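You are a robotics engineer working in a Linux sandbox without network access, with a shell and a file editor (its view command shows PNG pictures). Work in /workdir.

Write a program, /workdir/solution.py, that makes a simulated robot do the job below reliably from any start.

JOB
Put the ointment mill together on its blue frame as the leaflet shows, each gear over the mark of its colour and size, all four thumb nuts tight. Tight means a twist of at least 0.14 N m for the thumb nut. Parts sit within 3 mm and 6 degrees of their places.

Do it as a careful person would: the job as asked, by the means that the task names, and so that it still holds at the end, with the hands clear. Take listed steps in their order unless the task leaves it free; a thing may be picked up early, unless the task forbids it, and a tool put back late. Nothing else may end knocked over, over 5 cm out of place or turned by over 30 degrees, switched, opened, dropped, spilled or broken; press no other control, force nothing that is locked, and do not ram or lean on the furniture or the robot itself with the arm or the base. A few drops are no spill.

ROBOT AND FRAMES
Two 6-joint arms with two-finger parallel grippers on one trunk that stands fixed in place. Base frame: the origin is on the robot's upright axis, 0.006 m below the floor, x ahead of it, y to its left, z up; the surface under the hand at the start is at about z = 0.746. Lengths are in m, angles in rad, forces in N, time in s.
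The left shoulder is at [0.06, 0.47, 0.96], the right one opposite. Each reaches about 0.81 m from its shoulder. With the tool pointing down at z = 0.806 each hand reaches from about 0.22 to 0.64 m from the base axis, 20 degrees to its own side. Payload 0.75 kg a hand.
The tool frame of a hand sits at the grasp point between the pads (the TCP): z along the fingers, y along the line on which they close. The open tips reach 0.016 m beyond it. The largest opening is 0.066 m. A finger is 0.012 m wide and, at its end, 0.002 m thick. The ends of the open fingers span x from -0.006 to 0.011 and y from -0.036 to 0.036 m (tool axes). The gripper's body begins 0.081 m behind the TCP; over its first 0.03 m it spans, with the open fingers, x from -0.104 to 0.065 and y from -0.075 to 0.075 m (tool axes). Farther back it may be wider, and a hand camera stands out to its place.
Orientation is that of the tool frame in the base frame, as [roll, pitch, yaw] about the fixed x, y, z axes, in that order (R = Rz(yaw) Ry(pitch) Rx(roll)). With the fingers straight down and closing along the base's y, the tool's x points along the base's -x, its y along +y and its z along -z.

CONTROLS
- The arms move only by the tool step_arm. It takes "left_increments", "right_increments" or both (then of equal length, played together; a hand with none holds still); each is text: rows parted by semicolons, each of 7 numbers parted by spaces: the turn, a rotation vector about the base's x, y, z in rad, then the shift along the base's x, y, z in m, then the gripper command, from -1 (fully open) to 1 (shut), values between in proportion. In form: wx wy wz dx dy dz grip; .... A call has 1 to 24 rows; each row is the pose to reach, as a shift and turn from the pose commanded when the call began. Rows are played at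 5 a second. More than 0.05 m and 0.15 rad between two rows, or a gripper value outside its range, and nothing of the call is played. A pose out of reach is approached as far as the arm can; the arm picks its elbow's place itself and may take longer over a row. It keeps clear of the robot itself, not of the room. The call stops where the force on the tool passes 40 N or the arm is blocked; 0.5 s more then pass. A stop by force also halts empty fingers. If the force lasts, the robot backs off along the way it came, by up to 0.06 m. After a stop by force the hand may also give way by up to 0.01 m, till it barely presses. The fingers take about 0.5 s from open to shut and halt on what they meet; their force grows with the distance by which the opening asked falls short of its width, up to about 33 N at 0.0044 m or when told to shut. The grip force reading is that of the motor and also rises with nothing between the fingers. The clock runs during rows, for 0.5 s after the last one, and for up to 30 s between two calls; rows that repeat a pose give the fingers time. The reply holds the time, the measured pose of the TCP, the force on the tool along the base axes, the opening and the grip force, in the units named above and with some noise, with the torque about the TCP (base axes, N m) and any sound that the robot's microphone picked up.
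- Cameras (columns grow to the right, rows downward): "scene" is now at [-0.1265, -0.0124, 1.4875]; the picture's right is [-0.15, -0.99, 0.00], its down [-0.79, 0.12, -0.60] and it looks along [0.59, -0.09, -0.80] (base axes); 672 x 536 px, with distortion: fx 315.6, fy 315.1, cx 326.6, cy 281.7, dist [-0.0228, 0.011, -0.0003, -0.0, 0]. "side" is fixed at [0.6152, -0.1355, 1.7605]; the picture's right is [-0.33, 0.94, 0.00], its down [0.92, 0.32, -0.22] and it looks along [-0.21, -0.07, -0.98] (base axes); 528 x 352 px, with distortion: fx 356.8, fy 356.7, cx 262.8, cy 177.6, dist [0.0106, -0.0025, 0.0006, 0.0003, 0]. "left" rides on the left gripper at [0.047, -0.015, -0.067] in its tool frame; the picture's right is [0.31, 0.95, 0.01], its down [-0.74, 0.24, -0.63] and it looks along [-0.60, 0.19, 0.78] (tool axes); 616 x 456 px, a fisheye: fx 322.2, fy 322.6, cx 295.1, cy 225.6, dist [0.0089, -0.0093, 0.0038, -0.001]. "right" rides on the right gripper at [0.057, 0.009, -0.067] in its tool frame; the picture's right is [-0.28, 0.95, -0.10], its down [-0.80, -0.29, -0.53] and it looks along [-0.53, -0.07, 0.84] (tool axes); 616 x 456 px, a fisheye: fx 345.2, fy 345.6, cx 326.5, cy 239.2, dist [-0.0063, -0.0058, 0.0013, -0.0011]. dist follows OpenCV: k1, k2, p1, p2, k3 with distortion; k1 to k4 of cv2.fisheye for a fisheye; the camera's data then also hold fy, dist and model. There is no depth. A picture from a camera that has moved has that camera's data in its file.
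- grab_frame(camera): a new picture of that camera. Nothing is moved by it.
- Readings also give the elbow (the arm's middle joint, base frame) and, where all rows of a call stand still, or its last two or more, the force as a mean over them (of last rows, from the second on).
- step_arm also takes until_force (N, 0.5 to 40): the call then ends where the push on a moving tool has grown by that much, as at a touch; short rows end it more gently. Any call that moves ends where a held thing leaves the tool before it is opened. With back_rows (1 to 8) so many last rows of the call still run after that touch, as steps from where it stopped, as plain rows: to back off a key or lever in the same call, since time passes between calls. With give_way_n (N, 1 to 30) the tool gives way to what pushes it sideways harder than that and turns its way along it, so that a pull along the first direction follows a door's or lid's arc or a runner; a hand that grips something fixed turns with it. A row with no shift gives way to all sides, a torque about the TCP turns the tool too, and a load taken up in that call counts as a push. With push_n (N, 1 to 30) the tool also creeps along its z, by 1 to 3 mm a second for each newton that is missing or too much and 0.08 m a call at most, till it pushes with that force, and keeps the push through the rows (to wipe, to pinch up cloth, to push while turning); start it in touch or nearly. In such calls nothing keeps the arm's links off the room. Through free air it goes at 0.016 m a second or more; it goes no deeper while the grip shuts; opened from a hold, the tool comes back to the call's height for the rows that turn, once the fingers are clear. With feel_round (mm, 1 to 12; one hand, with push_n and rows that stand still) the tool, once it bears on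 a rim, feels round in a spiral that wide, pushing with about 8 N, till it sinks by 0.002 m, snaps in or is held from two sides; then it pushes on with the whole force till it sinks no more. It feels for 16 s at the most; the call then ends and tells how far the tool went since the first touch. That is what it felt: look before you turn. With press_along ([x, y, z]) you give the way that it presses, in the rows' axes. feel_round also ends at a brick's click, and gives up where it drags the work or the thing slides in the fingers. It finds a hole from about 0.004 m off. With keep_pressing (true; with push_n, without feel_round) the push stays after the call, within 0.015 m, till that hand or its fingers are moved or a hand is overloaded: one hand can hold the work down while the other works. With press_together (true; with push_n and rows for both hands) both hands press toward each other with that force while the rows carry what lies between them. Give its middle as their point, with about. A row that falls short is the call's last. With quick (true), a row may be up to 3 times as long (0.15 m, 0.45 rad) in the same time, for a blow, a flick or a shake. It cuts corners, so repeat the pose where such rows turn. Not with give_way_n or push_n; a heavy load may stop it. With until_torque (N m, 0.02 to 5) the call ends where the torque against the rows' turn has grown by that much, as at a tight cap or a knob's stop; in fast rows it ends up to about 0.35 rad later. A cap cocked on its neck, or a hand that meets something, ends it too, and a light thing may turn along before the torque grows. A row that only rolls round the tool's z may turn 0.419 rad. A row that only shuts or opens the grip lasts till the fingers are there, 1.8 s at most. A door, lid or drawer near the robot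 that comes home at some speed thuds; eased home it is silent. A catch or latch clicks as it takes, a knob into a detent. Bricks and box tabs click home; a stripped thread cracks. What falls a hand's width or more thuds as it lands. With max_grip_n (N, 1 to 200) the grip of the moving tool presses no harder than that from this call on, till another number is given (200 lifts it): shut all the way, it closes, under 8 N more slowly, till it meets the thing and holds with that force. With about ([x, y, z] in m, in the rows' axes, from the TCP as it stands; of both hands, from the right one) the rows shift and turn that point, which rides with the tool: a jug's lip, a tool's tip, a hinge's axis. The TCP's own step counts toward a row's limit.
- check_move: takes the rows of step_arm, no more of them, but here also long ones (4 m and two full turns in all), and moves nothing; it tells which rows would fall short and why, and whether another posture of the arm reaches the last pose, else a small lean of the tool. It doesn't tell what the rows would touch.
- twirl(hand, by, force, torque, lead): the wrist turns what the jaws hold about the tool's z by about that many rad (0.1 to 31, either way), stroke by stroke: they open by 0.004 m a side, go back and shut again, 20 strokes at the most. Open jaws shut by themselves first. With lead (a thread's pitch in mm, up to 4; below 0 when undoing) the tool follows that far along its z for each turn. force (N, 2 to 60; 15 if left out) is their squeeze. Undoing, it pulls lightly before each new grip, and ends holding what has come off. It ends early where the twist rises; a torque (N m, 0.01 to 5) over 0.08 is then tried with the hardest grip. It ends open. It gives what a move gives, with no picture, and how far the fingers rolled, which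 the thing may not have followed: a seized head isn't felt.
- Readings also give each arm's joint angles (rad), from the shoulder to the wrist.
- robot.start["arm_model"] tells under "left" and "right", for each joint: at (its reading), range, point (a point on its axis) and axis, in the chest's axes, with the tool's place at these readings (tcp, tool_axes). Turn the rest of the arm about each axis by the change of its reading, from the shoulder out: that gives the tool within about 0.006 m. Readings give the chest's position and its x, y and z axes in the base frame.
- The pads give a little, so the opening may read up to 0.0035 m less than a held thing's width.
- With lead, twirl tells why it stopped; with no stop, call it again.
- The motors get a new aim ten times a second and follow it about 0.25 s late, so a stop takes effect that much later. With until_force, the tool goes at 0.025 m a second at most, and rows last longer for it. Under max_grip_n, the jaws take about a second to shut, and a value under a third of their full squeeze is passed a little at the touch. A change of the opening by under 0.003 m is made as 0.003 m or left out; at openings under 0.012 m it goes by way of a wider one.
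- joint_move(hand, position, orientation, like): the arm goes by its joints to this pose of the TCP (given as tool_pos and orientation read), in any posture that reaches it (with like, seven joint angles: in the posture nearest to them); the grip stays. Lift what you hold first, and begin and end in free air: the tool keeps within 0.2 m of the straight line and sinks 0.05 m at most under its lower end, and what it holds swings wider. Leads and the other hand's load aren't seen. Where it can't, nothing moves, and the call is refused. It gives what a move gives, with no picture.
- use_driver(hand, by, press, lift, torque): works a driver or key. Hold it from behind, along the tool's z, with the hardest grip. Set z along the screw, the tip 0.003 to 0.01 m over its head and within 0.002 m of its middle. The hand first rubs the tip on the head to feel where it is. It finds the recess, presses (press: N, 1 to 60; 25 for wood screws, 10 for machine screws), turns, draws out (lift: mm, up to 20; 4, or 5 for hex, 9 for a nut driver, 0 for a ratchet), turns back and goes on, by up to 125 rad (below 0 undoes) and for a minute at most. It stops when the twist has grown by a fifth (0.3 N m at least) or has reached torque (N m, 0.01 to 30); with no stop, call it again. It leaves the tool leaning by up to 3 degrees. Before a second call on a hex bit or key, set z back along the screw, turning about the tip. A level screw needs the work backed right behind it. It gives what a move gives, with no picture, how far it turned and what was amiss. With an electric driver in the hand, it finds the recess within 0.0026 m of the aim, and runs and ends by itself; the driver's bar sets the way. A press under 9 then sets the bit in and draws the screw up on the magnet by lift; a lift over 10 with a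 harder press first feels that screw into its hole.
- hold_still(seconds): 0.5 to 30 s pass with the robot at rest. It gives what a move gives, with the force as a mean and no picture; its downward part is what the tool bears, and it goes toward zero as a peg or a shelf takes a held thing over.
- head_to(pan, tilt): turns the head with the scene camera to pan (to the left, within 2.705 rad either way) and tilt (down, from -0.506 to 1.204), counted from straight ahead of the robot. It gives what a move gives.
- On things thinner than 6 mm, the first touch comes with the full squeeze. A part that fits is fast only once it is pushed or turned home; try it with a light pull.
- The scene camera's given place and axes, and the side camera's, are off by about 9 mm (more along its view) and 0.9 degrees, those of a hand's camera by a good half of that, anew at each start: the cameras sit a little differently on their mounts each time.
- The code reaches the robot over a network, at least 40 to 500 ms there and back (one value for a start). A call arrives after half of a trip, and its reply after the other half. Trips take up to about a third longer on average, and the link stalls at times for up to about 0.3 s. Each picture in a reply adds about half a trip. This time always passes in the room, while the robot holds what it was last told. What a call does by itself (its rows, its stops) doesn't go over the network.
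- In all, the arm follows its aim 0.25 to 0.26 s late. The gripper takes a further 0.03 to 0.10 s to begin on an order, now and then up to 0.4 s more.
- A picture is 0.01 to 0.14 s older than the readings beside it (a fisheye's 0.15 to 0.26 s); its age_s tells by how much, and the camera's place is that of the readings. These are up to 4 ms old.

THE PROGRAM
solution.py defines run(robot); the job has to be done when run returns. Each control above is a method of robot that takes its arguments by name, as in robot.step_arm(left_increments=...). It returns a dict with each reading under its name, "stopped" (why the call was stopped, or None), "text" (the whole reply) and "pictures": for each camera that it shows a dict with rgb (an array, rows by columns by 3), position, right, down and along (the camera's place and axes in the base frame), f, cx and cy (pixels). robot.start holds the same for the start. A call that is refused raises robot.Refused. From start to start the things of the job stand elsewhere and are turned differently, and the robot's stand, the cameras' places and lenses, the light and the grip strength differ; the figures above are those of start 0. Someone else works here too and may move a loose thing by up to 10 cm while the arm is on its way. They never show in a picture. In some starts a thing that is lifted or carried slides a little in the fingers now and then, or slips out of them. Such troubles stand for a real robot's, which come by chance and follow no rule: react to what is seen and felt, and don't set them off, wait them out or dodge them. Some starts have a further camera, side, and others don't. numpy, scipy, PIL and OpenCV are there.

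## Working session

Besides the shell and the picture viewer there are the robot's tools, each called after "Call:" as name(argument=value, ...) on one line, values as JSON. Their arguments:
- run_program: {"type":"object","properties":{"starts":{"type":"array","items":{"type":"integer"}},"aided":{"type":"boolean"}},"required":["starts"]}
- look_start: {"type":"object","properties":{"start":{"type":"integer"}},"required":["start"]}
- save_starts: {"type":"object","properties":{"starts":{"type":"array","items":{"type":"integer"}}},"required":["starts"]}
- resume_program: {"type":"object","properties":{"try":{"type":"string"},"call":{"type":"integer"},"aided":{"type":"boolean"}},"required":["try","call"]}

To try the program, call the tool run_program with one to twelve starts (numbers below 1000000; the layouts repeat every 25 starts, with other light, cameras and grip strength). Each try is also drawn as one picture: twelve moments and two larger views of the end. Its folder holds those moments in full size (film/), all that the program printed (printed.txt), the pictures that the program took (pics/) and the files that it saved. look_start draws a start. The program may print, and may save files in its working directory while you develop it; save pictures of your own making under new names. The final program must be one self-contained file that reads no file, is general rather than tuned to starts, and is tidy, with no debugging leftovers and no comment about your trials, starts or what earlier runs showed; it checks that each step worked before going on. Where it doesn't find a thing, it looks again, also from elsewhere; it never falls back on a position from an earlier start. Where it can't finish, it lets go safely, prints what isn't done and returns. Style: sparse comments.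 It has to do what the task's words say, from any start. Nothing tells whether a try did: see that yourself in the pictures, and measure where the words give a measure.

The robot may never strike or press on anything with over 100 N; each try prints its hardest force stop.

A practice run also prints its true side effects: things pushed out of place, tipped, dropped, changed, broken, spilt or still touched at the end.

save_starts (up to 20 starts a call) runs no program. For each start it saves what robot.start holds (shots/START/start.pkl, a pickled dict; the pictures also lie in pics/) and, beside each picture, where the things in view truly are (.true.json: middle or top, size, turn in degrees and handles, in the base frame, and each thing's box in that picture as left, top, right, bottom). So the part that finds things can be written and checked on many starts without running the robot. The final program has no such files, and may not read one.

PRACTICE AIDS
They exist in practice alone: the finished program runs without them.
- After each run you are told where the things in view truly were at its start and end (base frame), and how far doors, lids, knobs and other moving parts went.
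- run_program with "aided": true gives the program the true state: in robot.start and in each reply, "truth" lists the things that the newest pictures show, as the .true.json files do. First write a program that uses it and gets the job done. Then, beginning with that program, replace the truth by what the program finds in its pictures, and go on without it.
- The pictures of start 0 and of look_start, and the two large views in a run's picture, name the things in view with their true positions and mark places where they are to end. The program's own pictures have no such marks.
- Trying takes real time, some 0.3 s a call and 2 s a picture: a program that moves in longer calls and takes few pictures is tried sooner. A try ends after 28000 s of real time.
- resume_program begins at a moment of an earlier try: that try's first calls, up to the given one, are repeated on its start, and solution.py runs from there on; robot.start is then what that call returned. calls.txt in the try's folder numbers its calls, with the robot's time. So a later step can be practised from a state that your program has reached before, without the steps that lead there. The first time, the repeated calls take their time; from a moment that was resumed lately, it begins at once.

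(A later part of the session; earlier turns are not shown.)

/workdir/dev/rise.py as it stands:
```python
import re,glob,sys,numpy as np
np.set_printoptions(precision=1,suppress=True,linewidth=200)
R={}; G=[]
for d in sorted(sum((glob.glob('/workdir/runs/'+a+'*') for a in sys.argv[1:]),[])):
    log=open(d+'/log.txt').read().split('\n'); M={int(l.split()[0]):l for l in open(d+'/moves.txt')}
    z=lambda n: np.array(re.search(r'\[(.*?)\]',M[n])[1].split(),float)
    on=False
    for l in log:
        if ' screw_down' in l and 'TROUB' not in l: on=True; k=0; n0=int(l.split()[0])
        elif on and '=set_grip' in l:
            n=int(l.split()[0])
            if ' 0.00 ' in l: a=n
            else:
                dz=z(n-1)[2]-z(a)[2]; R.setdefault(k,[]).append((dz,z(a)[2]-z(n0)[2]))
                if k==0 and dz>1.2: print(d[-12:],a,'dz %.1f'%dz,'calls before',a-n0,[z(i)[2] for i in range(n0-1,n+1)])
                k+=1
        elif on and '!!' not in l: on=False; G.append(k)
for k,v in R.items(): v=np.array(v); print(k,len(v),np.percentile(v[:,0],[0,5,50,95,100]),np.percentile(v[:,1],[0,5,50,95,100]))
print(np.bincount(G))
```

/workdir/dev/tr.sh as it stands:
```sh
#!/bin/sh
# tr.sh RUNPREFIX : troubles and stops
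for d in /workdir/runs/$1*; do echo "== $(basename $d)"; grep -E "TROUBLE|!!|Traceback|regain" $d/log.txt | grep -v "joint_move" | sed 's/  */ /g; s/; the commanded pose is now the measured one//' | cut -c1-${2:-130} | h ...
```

Call:
run_program(starts=[234,235,236,237,238,239,240,241], aided=false)

```text
start 234: the program ran to its end; ended at 1783 s after 1280 calls; force stops 2, the hardest at 40 N; side effects: none; picture: runs/031_start234/film.png
truly, at the start (base frame, m): mill frame middle [0.51, -0.201, 0.802], turned -103.0 degrees; drive roller middle [0.595, 0.073, 0.777], turned -99.0 degrees; feed roller middle [0.481, 0.098, 0.777], turned -99.0 degrees; outlet roller middle [0.536, 0.075, 0.779], turned -99.0 degrees; clamp bar middle [0.561, -0.341, 0.75], turned -106.0 degrees; gear guard middle [0.534, -0.451, 0.796], turned -78.0 degrees; clamp bar middle [0.569, -0.395, 0.75], turned -99.0 degrees; gear guard middle [0.559, -0.507, 0.796], turned 85.0 degrees; hopper middle [0.359, -0.446, 0.76], turned -109.0 degrees; outlet chute middle [0.342, -0.323, 0.774], turned -15.0 degrees; catch pot middle [0.391, -0.028, 0.755], turned -61.0 degrees; thumb nut middle [0.278, 0.027, 0.747], turned 180.0 degrees; thumb nut middle [0.311, 0.063, 0.747], turned -177.0 degrees; thumb nut middle [0.316, -0.017, 0.747], turned 177.0 degrees; thumb nut middle [0.459, -0.015, 0.747], turned -173.0 degrees; roller cradle middle [0.537, 0.082, 0.753], turned -99.0 degrees
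truly, at the end (base frame, m): mill frame middle [0.308, -0.108, 0.802], turned -91.0 degrees; drive roller middle [0.336, -0.109, 0.82], turned -91.0 degrees; feed roller middle [0.371, -0.102, 0.82], turned -91.0 degrees; outlet roller middle [0.302, -0.114, 0.822], turned -91.0 degrees; clamp bar middle [0.336, -0.166, 0.854], turned -91.0 degrees; gear guard middle [0.335, -0.189, 0.808], turned -91.0 degrees; clamp bar middle [0.339, -0.05, 0.854], turned -91.0 degrees; gear guard middle [0.339, -0.027, 0.808], turned 89.0 degrees; hopper middle [0.355, -0.108, 0.858], turned -91.0 degrees; outlet chute middle [0.262, -0.106, 0.785], turned -91.0 degrees; catch pot middle [0.227, -0.105, 0.766], turned 50.0 degrees; thumb nut middle [0.274, -0.049, 0.864], turned 112.0 degrees; thumb nut middle [0.271, -0.165, 0.864], turned 176.0 degrees; thumb nut middle [0.4, -0.168, 0.864], turned -134.0 degrees; thumb nut middle [0.403, -0.052, 0.864], turned 56.0 degrees; epidermis block middle [0.413, -0.579, 0.749], turned -64.0 degrees
The mill is together and its four thumb nuts are tight.
calls 1280 wall 2628 cpu 205 MB 503

start 235: the program ran to its end; ended at 1704 s after 1269 calls; force stops 1, the hardest at 40 N; side effects: none; picture: runs/031_start235/film.png
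truly, at the start (base frame, m): mill frame middle [0.494, -0.155, 0.811], turned -102.0 degrees; drive roller middle [0.578, 0.07, 0.786], turned -107.0 degrees; feed roller middle [0.468, 0.11, 0.785], turned -107.0 degrees; outlet roller middle [0.52, 0.08, 0.787], turned -107.0 degrees; clamp bar middle [0.539, -0.314, 0.758], turned -84.0 degrees; gear guard middle [0.575, -0.435, 0.805], turned -100.0 degrees; clamp bar middle [0.533, -0.359, 0.758], turned -91.0 degrees; gear guard middle [0.544, -0.496, 0.805], turned 102.0 degrees; hopper middle [0.311, -0.458, 0.768], turned -71.0 degrees; outlet chute middle [0.334, -0.311, 0.782], turned 8.0 degrees; catch pot middle [0.356, 0.014, 0.763], turned -90.0 degrees; thumb nut middle [0.262, 0.077, 0.755], turned -166.0 degrees; thumb nut middle [0.395, 0.139, 0.755], turned -173.0 degrees; thumb nut middle [0.267, -0.058, 0.755], turned -164.0 degrees; thumb nut middle [0.36, -0.066, 0.755], turned 140.0 degrees; roller cradle middle [0.522, 0.086, 0.762], turned -107.0 degrees
truly, at the end (base frame, m): mill frame middle [0.303, -0.093, 0.811], turned -94.0 degrees; drive roller middle [0.332, -0.096, 0.829], turned -94.0 degrees; feed roller middle [0.367, -0.092, 0.828], turned -94.0 degrees; outlet roller middle [0.297, -0.1, 0.831], turned -94.0 degrees; clamp bar middle [0.337, -0.036, 0.863], turned -94.0 degrees; gear guard middle [0.327, -0.177, 0.816], turned -94.0 degrees; clamp bar middle [0.328, -0.153, 0.863], turned -94.0 degrees; gear guard middle [0.339, -0.014, 0.816], turned 86.0 degrees; hopper middle [0.35, -0.096, 0.868], turned 86.0 degrees; outlet chute middle [0.257, -0.09, 0.794], turned -95.0 degrees; catch pot middle [0.222, -0.086, 0.774], turned 155.0 degrees; thumb nut middle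 [0.272, -0.032, 0.873], turned -75.0 degrees; thumb nut middle [0.263, -0.149, 0.873], turned 16.0 degrees; thumb nut middle [0.401, -0.042, 0.873], turned -40.0 degrees; thumb nut middle [0.393, -0.159, 0.873], turned -176.0 degrees; epidermis block middle [0.369, -0.602, 0.757], turned -124.0 degrees
The mill is together and its four thumb nuts are tight.
calls 1269 wall 2595 cpu 200 MB 499

start 236: the program ran to its end; ended at 2005 s after 1300 calls; force stops 1, the hardest at 40 N; side effects: none; picture: runs/031_start236/film.png
truly, at the start (base frame, m): mill frame middle [0.498, -0.108, 0.796], turned -94.0 degrees; drive roller middle [0.669, 0.134, 0.77], turned -98.0 degrees; feed roller middle [0.548, 0.157, 0.769], turned -98.0 degrees; outlet roller middle [0.607, 0.135, 0.772], turned -98.0 degrees; clamp bar middle [0.589, -0.254, 0.741], turned -102.0 degrees; gear guard middle [0.585, -0.373, 0.79], turned -87.0 degrees; clamp bar middle [0.565, -0.305, 0.741], turned -108.0 degrees; gear guard middle [0.54, -0.424, 0.79], turned 80.0 degrees; hopper middle [0.393, -0.373, 0.751], turned -81.0 degrees; outlet chute middle [0.383, -0.248, 0.766], turned -4.0 degrees; catch pot middle [0.379, 0.048, 0.746], turned -95.0 degrees; thumb nut middle [0.335, 0.128, 0.738], turned -165.0 degrees; thumb nut middle [0.396, 0.214, 0.738], turned 160.0 degrees; thumb nut middle [0.422, 0.171, 0.738], turned -169.0 degrees; thumb nut middle [0.449, 0.102, 0.738], turned 162.0 degrees; roller cradle middle [0.608, 0.142, 0.745], turned -98.0 degrees
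truly, at the end (base frame, m): mill frame middle [0.312, -0.103, 0.796], turned -90.0 degrees; drive roller middle [0.342, -0.104, 0.815], turned -90.0 degrees; feed roller middle [0.379, -0.096, 0.815], turned -90.0 degrees; outlet roller middle [0.306, -0.109, 0.817], turned -90.0 degrees; clamp bar middle [0.342, -0.164, 0.851], turned -90.0 degrees; gear guard middle [0.342, -0.188, 0.802], turned -90.0 degrees; clamp bar middle [0.342, -0.042, 0.851], turned -90.0 degrees; gear guard middle [0.343, -0.017, 0.802], turned 90.0 degrees; hopper middle [0.36, -0.102, 0.856], turned -90.0 degrees; outlet chute middle [0.263, -0.103, 0.778], turned -91.0 degrees; catch pot middle [0.226, -0.103, 0.758], turned -164.0 degrees; thumb nut middle [0.41, -0.164, 0.861], turned 160.0 degrees; thumb nut middle [0.274, -0.164, 0.861], turned 112.0 degrees; thumb nut middle [0.274, -0.041, 0.861], turned -51.0 degrees; thumb nut middle [0.411, -0.042, 0.861], turned -67.0 degrees; epidermis block middle [0.416, -0.494, 0.74], turned -95.0 degrees
The mill is together and its four thumb nuts are tight.
calls 1300 wall 3049 cpu 436 MB 519

start 237: the program ran to its end; ended at 1555 s after 1167 calls; force stops 0; side effects: none; picture: runs/031_start237/film.png
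truly, at the start (base frame, m): mill frame middle [0.469, -0.146, 0.813], turned -100.0 degrees; drive roller middle [0.628, 0.102, 0.787], turned -81.0 degrees; feed roller middle [0.51, 0.091, 0.786], turned -81.0 degrees; outlet roller middle [0.571, 0.086, 0.789], turned -81.0 degrees; clamp bar middle [0.545, -0.298, 0.759], turned -91.0 degrees; gear guard middle [0.493, -0.4, 0.807], turned -82.0 degrees; clamp bar middle [0.537, -0.338, 0.759], turned -88.0 degrees; gear guard middle [0.546, -0.458, 0.807], turned 87.0 degrees; hopper middle [0.321, -0.421, 0.769], turned -87.0 degrees; outlet chute middle [0.361, -0.31, 0.784], turned -18.0 degrees; catch pot middle [0.344, 0.006, 0.764], turned -87.0 degrees; thumb nut middle [0.291, 0.121, 0.756], turned -140.0 degrees; thumb nut middle [0.392, 0.166, 0.756], turned -168.0 degrees; thumb nut middle [0.362, 0.098, 0.756], turned -175.0 degrees; thumb nut middle [0.422, 0.045, 0.756], turned 157.0 degrees; roller cradle middle [0.57, 0.093, 0.762], turned -81.0 degrees
truly, at the end (base frame, m): mill frame middle [0.3, -0.093, 0.813], turned -91.0 degrees; drive roller middle [0.33, -0.095, 0.831], turned -91.0 degrees; feed roller middle [0.366, -0.088, 0.831], turned -91.0 degrees; outlet roller middle [0.294, -0.102, 0.833], turned -91.0 degrees; clamp bar middle [0.329, -0.153, 0.866], turned -91.0 degrees; gear guard middle [0.329, -0.177, 0.818], turned -91.0 degrees; clamp bar middle [0.331, -0.034, 0.866], turned -91.0 degrees; gear guard middle [0.332, -0.01, 0.818], turned 89.0 degrees; hopper middle [0.348, -0.093, 0.871], turned -91.0 degrees; outlet chute middle [0.253, -0.093, 0.795], turned -92.0 degrees; catch pot middle [0.217, -0.091, 0.775], turned -18.0 degrees; thumb nut middle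 [0.395, -0.155, 0.876], turned 74.0 degrees; thumb nut middle [0.263, -0.152, 0.876], turned -146.0 degrees; thumb nut middle [0.264, -0.033, 0.876], turned 27.0 degrees; thumb nut middle [0.397, -0.035, 0.876], turned 56.0 degrees; epidermis block middle [0.38, -0.535, 0.757], turned -113.0 degrees
The mill is together and its four thumb nuts are tight.
calls 1167 wall 2351 cpu 193 MB 540

start 238: the program ran to its end; ended at 2229 s after 1186 calls; force stops 0; side effects: none; picture: runs/031_start238/film.png
truly, at the start (base frame, m): mill frame middle [0.512, -0.064, 0.806], turned -87.0 degrees; drive roller middle [0.652, 0.131, 0.781], turned -106.0 degrees; feed roller middle [0.541, 0.169, 0.78], turned -105.0 degrees; outlet roller middle [0.594, 0.14, 0.783], turned -106.0 degrees; clamp bar middle [0.601, -0.19, 0.753], turned -87.0 degrees; gear guard middle [0.672, -0.335, 0.8], turned -113.0 degrees; clamp bar middle [0.585, -0.264, 0.753], turned -90.0 degrees; gear guard middle [0.622, -0.39, 0.8], turned 73.0 degrees; hopper middle [0.396, -0.36, 0.763], turned -78.0 degrees; outlet chute middle [0.438, -0.241, 0.778], turned -21.0 degrees; catch pot middle [0.319, 0.082, 0.758], turned -122.0 degrees; thumb nut middle [0.293, 0.13, 0.751], turned 174.0 degrees; thumb nut middle [0.332, 0.199, 0.751], turned 168.0 degrees; thumb nut middle [0.371, 0.132, 0.751], turned -163.0 degrees; thumb nut middle [0.443, 0.097, 0.751], turned 176.0 degrees; roller cradle middle [0.596, 0.147, 0.757], turned -106.0 degrees
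truly, at the end (base frame, m): mill frame middle [0.304, -0.078, 0.806], turned -89.0 degrees; drive roller middle [0.333, -0.078, 0.824], turned -89.0 degrees; feed roller middle [0.367, -0.069, 0.824], turned -89.0 degrees; outlet roller middle [0.298, -0.084, 0.826], turned -89.0 degrees; clamp bar middle [0.333, -0.019, 0.859], turned -89.0 degrees; gear guard middle [0.335, -0.159, 0.811], turned -89.0 degrees; clamp bar middle [0.334, -0.135, 0.859], turned -89.0 degrees; gear guard middle [0.332, 0.005, 0.811], turned 91.0 degrees; hopper middle [0.351, -0.076, 0.863], turned -89.0 degrees; outlet chute middle [0.258, -0.078, 0.789], turned -88.0 degrees; catch pot middle [0.222, -0.079, 0.769], turned 109.0 degrees; thumb nut middle [0.399, -0.135, 0.868], turned 66.0 degrees; thumb nut middle [0.269, -0.137, 0.868], turned -165.0 degrees; thumb nut middle [0.267, -0.02, 0.868], turned 71.0 degrees; thumb nut middle [0.397, -0.018, 0.868], turned 61.0 degrees; fat block middle [0.417, -0.529, 0.76], turned -33.0 degrees
The mill is together and its four thumb nuts are tight.
calls 1186 wall 3197 cpu 441 MB 520

start 239: the program ran to its end; ended at 1795 s after 1386 calls; force stops 1, the hardest at 40 N; side effects: none; picture: runs/031_start239/film.png
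truly, at the start (base frame, m): mill frame middle [0.516, -0.033, 0.809], turned -108.0 degrees; drive roller middle [0.621, 0.218, 0.782], turned -86.0 degrees; feed roller middle [0.497, 0.217, 0.782], turned -86.0 degrees; outlet roller middle [0.56, 0.207, 0.784], turned -86.0 degrees; clamp bar middle [0.519, -0.182, 0.753], turned -96.0 degrees; gear guard middle [0.53, -0.301, 0.803], turned -93.0 degrees; clamp bar middle [0.548, -0.24, 0.753], turned -96.0 degrees; gear guard middle [0.501, -0.369, 0.803], turned 79.0 degrees; hopper middle [0.309, -0.268, 0.764], turned -69.0 degrees; outlet chute middle [0.358, -0.158, 0.779], turned -8.0 degrees; catch pot middle [0.326, 0.034, 0.759], turned -137.0 degrees; thumb nut middle [0.327, 0.244, 0.751], turned -134.0 degrees; thumb nut middle [0.428, 0.306, 0.751], turned 150.0 degrees; thumb nut middle [0.305, 0.176, 0.751], turned -156.0 degrees; thumb nut middle [0.362, 0.173, 0.751], turned 146.0 degrees; roller cradle middle [0.559, 0.214, 0.757], turned -86.0 degrees
truly, at the end (base frame, m): mill frame middle [0.309, -0.012, 0.809], turned -94.0 degrees; drive roller middle [0.34, -0.013, 0.828], turned -94.0 degrees; feed roller middle [0.377, -0.009, 0.828], turned -94.0 degrees; outlet roller middle [0.303, -0.02, 0.83], turned -94.0 degrees; clamp bar middle [0.336, -0.075, 0.864], turned -94.0 degrees; gear guard middle [0.335, -0.1, 0.815], turned -94.0 degrees; clamp bar middle [0.344, 0.048, 0.864], turned -94.0 degrees; gear guard middle [0.345, 0.072, 0.815], turned 86.0 degrees; hopper middle [0.359, -0.014, 0.869], turned -94.0 degrees; outlet chute middle [0.261, -0.009, 0.791], turned -94.0 degrees; catch pot middle [0.224, -0.007, 0.771], turned 69.0 degrees; thumb nut middle [0.276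, 0.052, 0.874], turned -155.0 degrees; thumb nut middle [0.404, -0.08, 0.874], turned -72.0 degrees; thumb nut middle [0.268, -0.071, 0.874], turned 157.0 degrees; thumb nut middle [0.412, 0.043, 0.874], turned 164.0 degrees; fat block middle [0.359, -0.505, 0.759], turned -87.0 degrees
The mill is together and its four thumb nuts are tight.
calls 1386 wall 2843 cpu 205 MB 502

start 240: the program ran to its end; ended at 1880 s after 1308 calls; force stops 0; side effects: none; picture: runs/031_start240/film.png
truly, at the start (base frame, m): mill frame middle [0.533, -0.119, 0.806], turned -88.0 degrees; drive roller middle [0.617, 0.135, 0.779], turned -83.0 degrees; feed roller middle [0.495, 0.126, 0.779], turned -83.0 degrees; outlet roller middle [0.558, 0.12, 0.781], turned -83.0 degrees; clamp bar middle [0.557, -0.246, 0.751], turned -91.0 degrees; gear guard middle [0.53, -0.378, 0.8], turned -71.0 degrees; clamp bar middle [0.586, -0.295, 0.751], turned -89.0 degrees; gear guard middle [0.629, -0.436, 0.8], turned 84.0 degrees; hopper middle [0.378, -0.344, 0.761], turned -41.0 degrees; outlet chute middle [0.284, -0.132, 0.776], turned -31.0 degrees; catch pot middle [0.358, 0.087, 0.756], turned -119.0 degrees; thumb nut middle [0.275, 0.095, 0.748], turned -155.0 degrees; thumb nut middle [0.328, 0.225, 0.748], turned -179.0 degrees; thumb nut middle [0.26, 0.051, 0.748], turned 172.0 degrees; thumb nut middle [0.427, 0.151, 0.748], turned -134.0 degrees; roller cradle middle [0.557, 0.127, 0.754], turned -83.0 degrees
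truly, at the end (base frame, m): mill frame middle [0.305, -0.096, 0.806], turned -90.0 degrees; drive roller middle [0.336, -0.097, 0.825], turned -90.0 degrees; feed roller middle [0.372, -0.089, 0.824], turned -90.0 degrees; outlet roller middle [0.3, -0.105, 0.826], turned -90.0 degrees; clamp bar middle [0.336, -0.035, 0.86], turned -90.0 degrees; gear guard middle [0.336, -0.181, 0.811], turned -90.0 degrees; clamp bar middle [0.336, -0.156, 0.86], turned -90.0 degrees; gear guard middle [0.335, -0.011, 0.811], turned 90.0 degrees; hopper middle [0.354, -0.095, 0.865], turned 90.0 degrees; outlet chute middle [0.257, -0.096, 0.788], turned -91.0 degrees; catch pot middle [0.22, -0.097, 0.768], turned 111.0 degrees; thumb nut middle [0.403, -0.157, 0.87], turned -20.0 degrees; thumb nut middle [0.268, -0.036, 0.87], turned -52.0 degrees; thumb nut middle [0.403, -0.035, 0.87], turned 0.0 degrees; thumb nut middle [0.268, -0.157, 0.87], turned 154.0 degrees; epidermis block middle [0.39, -0.493, 0.749], turned -144.0 degrees
The mill is together and its four thumb nuts are tight.
calls 1308 wall 2776 cpu 271 MB 653

start 241: the program ran to its end; ended at 1682 s after 1250 calls; force stops 0; side effects: none; picture: runs/031_start241/film.png
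truly, at the start (base frame, m): mill frame middle [0.503, -0.112, 0.805], turned -101.0 degrees; drive roller middle [0.673, 0.057, 0.778], turned -115.0 degrees; feed roller middle [0.567, 0.114, 0.778], turned -115.0 degrees; outlet roller middle [0.616, 0.075, 0.78], turned -115.0 degrees; clamp bar middle [0.577, -0.255, 0.75], turned -98.0 degrees; gear guard middle [0.605, -0.379, 0.798], turned -84.0 degrees; clamp bar middle [0.554, -0.327, 0.75], turned -87.0 degrees; gear guard middle [0.619, -0.442, 0.798], turned 89.0 degrees; hopper middle [0.414, -0.378, 0.76], turned -111.0 degrees; outlet chute middle [0.421, -0.257, 0.775], turned -17.0 degrees; catch pot middle [0.407, 0.111, 0.755], turned -68.0 degrees; thumb nut middle [0.433, 0.226, 0.747], turned -164.0 degrees; thumb nut middle [0.49, 0.205, 0.747], turned 175.0 degrees; thumb nut middle [0.417, 0.05, 0.747], turned -171.0 degrees; thumb nut middle [0.484, 0.091, 0.747], turned -136.0 degrees; roller cradle middle [0.619, 0.082, 0.754], turned -115.0 degrees
truly, at the end (base frame, m): mill frame middle [0.304, -0.093, 0.805], turned -92.0 degrees; drive roller middle [0.334, -0.095, 0.823], turned -92.0 degrees; feed roller middle [0.371, -0.087, 0.822], turned -92.0 degrees; outlet roller middle [0.299, -0.1, 0.825], turned -91.0 degrees; clamp bar middle [0.333, -0.153, 0.858], turned -92.0 degrees; gear guard middle [0.332, -0.178, 0.81], turned -92.0 degrees; clamp bar middle [0.336, -0.033, 0.858], turned -92.0 degrees; gear guard middle [0.337, -0.01, 0.81], turned 88.0 degrees; hopper middle [0.353, -0.093, 0.863], turned -92.0 degrees; outlet chute middle [0.257, -0.092, 0.787], turned -91.0 degrees; catch pot middle [0.22, -0.091, 0.767], turned 161.0 degrees; thumb nut middle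 [0.4, -0.156, 0.868], turned 37.0 degrees; thumb nut middle [0.266, -0.152, 0.868], turned -53.0 degrees; thumb nut middle [0.403, -0.036, 0.868], turned -167.0 degrees; thumb nut middle [0.269, -0.032, 0.868], turned -126.0 degrees; epidermis block middle [0.375, -0.504, 0.748], turned -88.0 degrees
The mill is together and its four thumb nuts are tight.
calls 1250 wall 2534 cpu 193 MB 498
```

```bash
cd /workdir; dev/tr.sh 031 170 60; python3 dev/rise.py 031 | tail -12
```

```text
== 031_start234
 245 392 !! step_arm stopped in row 6 (left hand): the force on the tool passed its limit at 40 N (the readings are from after the stop)
 288 460 !! step_arm stopped in row 6 (left hand): the force on the tool passed its limit at 40 N (the readings are from after the stop)
== 031_start235
 264 377 !! step_arm stopped in row 3 (left hand): the force on the tool passed its limit at 40 N (the readings are from after the stop)
== 031_start236
 177 304 !! step_arm stopped in row 4 (left hand): the force on the tool passed its limit at 40 N (the readings are from after the stop)
 227 384 !! step_arm stopped in row 7 (left hand): the held thing left the tool
 227 384 TROUBLE travel the feed roller is not where it was
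 229 387 regain feed roller
 267 471 regain feed roller
 736 1152 TROUBLE pick the thumb nut is not where it was
 738 1155 regain thumb nut
 872 1372 TROUBLE sight the thumb nut is not where it was
 872 1372 regain thumb nut
== 031_start237
== 031_start238
 487 831 TROUBLE sight the clamp bar is not where it was
 488 833 regain clamp bar
== 031_start239
 119 205 !! step_arm stopped in row 8 (left hand): the force on the tool passed its limit at 40 N (the readings are from after the stop)
== 031_start240
 599 909 TROUBLE sight the clamp bar is not where it was
 600 911 regain clamp bar
== 031_start241
0 32 [-1.3 -1.  -0.7  0.1  0.5] [-6.9 -5.2 -0.3  0.8  2.5]
1 32 [-0.9 -0.9 -0.5  1.8  4.1] [-5.7 -4.4 -1.5 -0.6 -0.4]
2 32 [-0.9 -0.8 -0.5  0.1  0.8] [-5.4 -3.9 -1.8 -0.9  0.1]
3 32 [-1.  -0.9 -0.4  0.5  0.8] [-6.5 -4.4 -2.4 -0.7  1.2]
4 32 [-1.1 -0.7 -0.4  0.8  1.9] [-5.8 -4.6 -2.6 -0.3  0.4]
5 32 [-1.  -0.7 -0.4  0.6  1.2] [-6.9 -5.2 -2.8 -0.9 -0.3]
6 24 [-0.7 -0.5 -0.1  0.4  0.5] [-6.3 -5.5 -3.  -0.8 -0.1]
7 8 [-0.2 -0.2  0.1  0.5  0.5] [-6.4 -6.1 -3.9 -3.6 -3.5]
8 1 [0. 0. 0. 0. 0.] [-4. -4. -4. -4. -4.]
[ 0  0  0  0  0  0  8 16  7  1]
```

```bash
cd /workdir && ls && ls src && wc -l src/*.py && diff -r src tmp/src_031 && echo same
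```

```text
__pycache__
dev
old
pics
runs
shots
solution.py
src
start0
tmp
a_geom.py
b_shape.py
c_models.py
d_belief.py
e_view.py
f_fit.py
g_arm.py
h_world.py
i_plan.py
j_work.py
k_hand.py
l_job.py
   114 src/a_geom.py
   157 src/b_shape.py
   258 src/c_models.py
   167 src/d_belief.py
   165 src/e_view.py
   166 src/f_fit.py
   311 src/g_arm.py
   235 src/h_world.py
   314 src/i_plan.py
   181 src/j_work.py
   234 src/k_hand.py
   232 src/l_job.py
  2534 total
same
```

```bash
cd /workdir && cat src/k_hand.py
```

```text
# ---------------------------------------------------------------- taking hold and letting go

STROKE = 2.89


class Handler(Worker):
    """Picks, places, slides and turns things."""

    def sight(self, arm, part, shift, turn):
        """Fits a part that lies before the hand."""
        self.world.doubt(part, shift, turn)
        twins = part.twins()
        if not self.world.track(part, [self.rig.look(arm)], 0.45, twins, 0.02):
            raise Lost(part)
        if len(twins) > 1 and norm(gap(part.T, twins[0])[3:]) > 20 * DEG:
            raise Trouble(f"the {part.name} lies another way round")

    def reach_for(self, part, carry):
        """Brings the open fingers to either side of the part."""
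        arm, hold, opening = carry.arm, self.plan.hold(carry.grasp), self.plan.opening(carry.grasp)
        arm.grip, arm.endwise = min(WIDEST, opening + 0.02), part.toppled
        out = arm.way_out(part.T @ hold)
        self.travel(arm, shifted(part.T @ hold, out * 0.05))
        self.sight(arm, part, 4 * MM, 2 * DEG)
        arm.grip = opening
        arm.settle(arm.hand, shifted(part.T @ hold, out * 0.027), 2 * MM)
        self.sight(arm, part, 1.5 * MM, 1 * DEG)
        self.close_in(arm, part.T @ hold)

    @staticmethod
    def close_in(arm, T):
        for distance, within, tries in ((0.02, 1.2 * MM, 5), (0.009, 1.2 * MM, 1), (0, 0.9 * MM, 4), (0, 1.8 * MM, 4)):
            arm.settle(arm.hand, shifted(T, arm.way_out(T) * distance), within, tries)
        if norm(gap(T, arm.hand.T)[:3]) > 4 * MM:
            raise Trouble(f"the {arm.name} hand's fingers don't get to their place")

    def shut(self, part, carry):
        carry.arm.width = carry.grasp.width * self.world.size
        carry.arm.set_grip(0.0)
        self.check_grip(carry.arm, part)

    @staticmethod
    def check_grip(arm, part):
        if not arm.holding:
            raise Lost(part)

    @staticmethod
    def back_off(arm):
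        arm.rise(arm.way_out(arm.hand.T) * (0.05 if arm.endwise else 0.04))

    def pick(self, part, carry):
        arm, hold = carry.arm, self.plan.hold(carry.grasp)
        self.reach_for(part, carry)
        self.shut(part, carry)
        part.origin, part.carry = part.T, carry
        off = gap(inv(hold) @ inv(part.T) @ arm.hand.T, np.eye(4)) * [1, 0, 1, 0, 1, 0]
        part.hang(arm.hand, arm.hand.T @ inv(hold @ nudged(np.eye(4), off)))
        arm.load, part.seat = part, None
        arm.rise(EZ * 0.022)
        self.check_grip(arm, part)
        self.follow_load(arm, [self.rig.look(arm)])

    def watch(self, arm, eyes):
        self.check_grip(arm, arm.load)
        views = [self.rig.look(eye) for eye in eyes]
        if not self.follow_mill(views):
            raise Lost(self.world.frame)
        if not self.follow_load(arm, views):
            raise Lost(arm.load)

    @staticmethod
    def sink(arm, target, floor, patience=3):
        """Lowers the load, kept over the target, till it is down to `floor` or rests; gives the height left."""
        part, bias = arm.load, arm.bias
        heights = [np.inf] * patience + [part.T[2, 3] - target[2, 3]]
        while floor < heights[-1] < heights[-1 - patience] - 1.5 * MM:
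            step = gap(target, part.T)
            step[2] = -np.clip(heights[-1] - max(floor, 0), 2.5 * MM, 4.5 * MM)
            free = arm.steer(step, part.T[:3, 3])
            heights.append(part.T[2, 3] - target[2, 3])
            if not free:
                break
        arm.bias = bias
        return heights[-1]

    def insert(self, part, place, eyes):
        """Dips the held part into its place, each time a little to another side, till it goes in."""
        arm, drop, entry = part.carry.arm, part.carry.drop, part.kind.entry * self.world.size
        for attempt in range(15):
            if attempt % 3 == 0 or norm(gap(part.T, place.T)[3:5]) > 4 * DEG:
                arm.settle(part, shifted(place.T, EZ * (entry + 6 * MM)), 1.2 * MM)
                self.watch(arm, eyes)
            aside = 0.45 * MM * np.sqrt(max(0, attempt - 1)) * rot(EZ * 2.4 * attempt)[0]
            arm.settle(part, shifted(place.T, aside + EZ * (entry + 3 * MM)), 0.6 * MM, 5)
            height = self.sink(arm, shifted(place.T, aside), drop + MM if drop else -3 * MM, 3 + attempt // 5)
            self.check_grip(arm, part)
            if height < drop + min(2.5 * MM, entry * (0.62 if attempt else 0.5)):
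                self.watch(arm, eyes)
                if self.misfit(part, shifted(place.T, EZ * np.clip(height, 0, drop))) < 1:
                    return
            low = part.T
            arm.settle(part, shifted(low, EZ * max(entry + 4 * MM - height, 3 * MM)), 1.5 * MM, 4)
            # A nut that doesn't come up again has caught its thread.
            if part.kind is NUT and height < entry and part.T[2, 3] < low[2, 3] + 1.5 * MM:
                return
        raise Trouble(f"the {part.name} doesn't go home")

    @staticmethod
    def misfit(part, target):
        """How far a part is from a pose, as a share of what may be allowed."""
        error = gap(part.T, target)
        error[5] *= part.kind.turns < 3
        return max(norm(error[:3]) / (2.7 * MM), norm(error[3:]) / (4 * DEG))

    def release(self, part, parent, T):
        arm, grasp, obstacles = part.carry.arm, part.carry.grasp, self.world.solids(part)
        plays = [play for play in np.arange(3 * MM, grasp.play, MM)
                 if self.plan.grip_space(arm, arm.hand.T, self.plan.opening(grasp, play), obstacles) > MM]
        arm.relax()
        arm.set_grip(self.plan.opening(grasp, max(plays, default=3 * MM)))
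        part.hang(parent, T)
        arm.load = None
        self.back_off(arm)

    def set_down(self, part, target):
        """Puts the held part on the table, or a roller back into the cradle."""
        arm = part.carry.arm
        self.travel(arm, shifted(target, EZ * 0.02) @ inv(part.offset.value))
        self.follow_load(arm, [self.rig.look(arm)])
        arm.settle(part, shifted(target, EZ * 0.012), 1.5 * MM, 4)
        self.sink(arm, target, -MM)
        rest = nudged(target, gap(part.T, target) * (1, 1, 0, 0, 0, 1))
        self.release(part, self.world.bearer(rest), rest)
        if part.toppled:
            self.regain(part)
        else:
            self.sight(arm, part, 3 * MM, 2 * DEG)

    def fit_in(self, part, seat):
        """Puts the held part into its place on the frame."""
        arm, place = part.carry.arm, self.world.place(part, seat, part.carry.target)
        gate = place.T @ pose(part.kind.gate)
        self.travel(arm, gate @ inv(part.offset.value))
        eyes = self.station(arm.other, part, [gate, place.T])
        self.watch(arm, eyes)
        self.insert(part, place, eyes)
        self.release(part, self.world.frame, place.T)
        views = [self.rig.look(eye) for eye in eyes]
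        self.follow_mill(views)
        self.check_seat(part, seat, views)

    def check_seat(self, part, seat, views):
        part.seat = None
        self.world.doubt(part, 1.5 * MM, 1.5 * DEG)
        if not self.world.track(part, views, 0.42):
            raise Lost(part)
        if self.misfit(part, self.world.place(part, seat, part.T).T) > 1:
            raise Trouble(f"the {part.name} doesn't sit right")
        part.seat = seat

    def slide(self, body, handle, carries, track):
        """Slides a body over the table by one hold on `handle`, or by two, which can also turn it."""
        arms = [carry.arm for carry in carries]
        for carry in carries:
            self.reach_for(handle, carry)
            self.shut(handle, carry)
        start, hands, biases = body.T, np.array([arm.hand.T for arm in arms]), [arm.bias for arm in arms]
        first = hands[:, :3, 3]
        for T in track + track[-1:] * 5:
            error, moves = gap(T, body.T), {}
            if T is track[-1] and norm(error[:2]) < 7 * MM and abs(error[5]) < 3 * DEG:
                break
            step = error / max(1, norm(error[:2]) / 0.025, abs(error[5]) / 0.1)
            rows = 6 if min(arm.q[2] for arm in arms) > EASY_BEND else 9
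            for arm, goal in zip(arms, nudged(body.T, step) @ inv(start) @ hands):
                shift = gap(goal, arm.hand.T)[:3] * (1, 1, 0)
                rising = arm.solve(shifted(arm.hand.T, shift))[1] < arm.q[1]
                aim = shifted(arm.aimed, EZ * (goal[2, 3] - arm.aimed[2, 3] + (9 * MM if rising else 0)))
                own = np.r_[shift, 0, 0, gap(goal, aim)[5]]
                moves[arm] = [arm.solve(nudged(aim, own * (i + 1) / rows)) for i in range(rows)]
            self.rig.play(moves)
            now = np.array([arm.hand.T[:3, 3] for arm in arms])
            turn = swing(*[(points[-1] - points[0]) * (1, 1, 0) for points in (first, now)]) if arms[1:] else 0 * EZ
            body.hang(body.parent, shifted(turned(start, turn, first.mean(0)), (now - first).mean(0) * (1, 1, 0)))
            for arm in arms:
                self.check_grip(arm, handle)
        for arm, bias in zip(arms, biases):
            arm.bias = bias
            arm.relax()
        for carry in carries:
            carry.arm.set_grip(self.plan.opening(carry.grasp))
            self.back_off(carry.arm)

    @staticmethod
    def wring(arm, free):
        """One stroke, by short steps past the `free` angle; true where the nut has come tight."""
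        start, opening, twists = arm.hand.T, arm.opening, [0.0] * 3
        while arm.aim[5] < STROKE:
            step = min(0.1 if max(twists[-3:]) > 0.6 * TIGHT else max(0.4, free), STROKE + 0.01 - arm.aim[5])
            arm.roll(arm.aim[5] + step)
            twists.append(arm.twist)
            free -= step
            # On a nut that turns no farther, weak fingers begin to roll off sideways.
            rolling_off = norm(gap(arm.hand.T, start)[:2]) > 4 * MM and arm.opening < opening - MM
            if rolling_off or (np.mean(twists[-3:]) > TIGHT and twists[-1] > TIGHT):
                return max(twists) > TIGHT + 0.03
        return False

    def screw_down(self, nut, carry, spot, bottom):
        """Turns the nut stroke by stroke till it is tight, which is expected at the height `bottom`."""
        arm = carry.arm
        for stroke in range(13):
            arm.roll(-STROKE)
            error = spot - EZ * min(stroke, 5) * 0.8 * MM - arm.hand.T[:3, 3]
            # Until the nut has caught its thread, a rising hand would take it off the stud.
            error[2] = error[2] if stroke else min(error[2], 0)
            if norm(error * (1, 1, 0.6)) > 1.8 * MM:
                arm.glide(0.7 * error)
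            self.shut(nut, carry)
            level = arm.hand.T[2, 3]
            if not stroke:
                arm.glide(-EZ * 2 * MM)
            free = 2 * np.pi * ((nut.T[2, 3] - bottom) / PITCH - 1.2)
            nut.hang(nut.parent, shifted(nut.T, -EZ * PITCH * STROKE / np.pi))
            tight = self.wring(arm, free)
            for _ in range(0 if stroke else 4):
                if arm.hand.T[2, 3] > level + 0.8 * MM:
                    arm.glide(-EZ * 3 * MM)
            arm.set_grip(self.plan.opening(carry.grasp))
            if tight:
                return
        raise Trouble("a thumb nut doesn't get tight")
```

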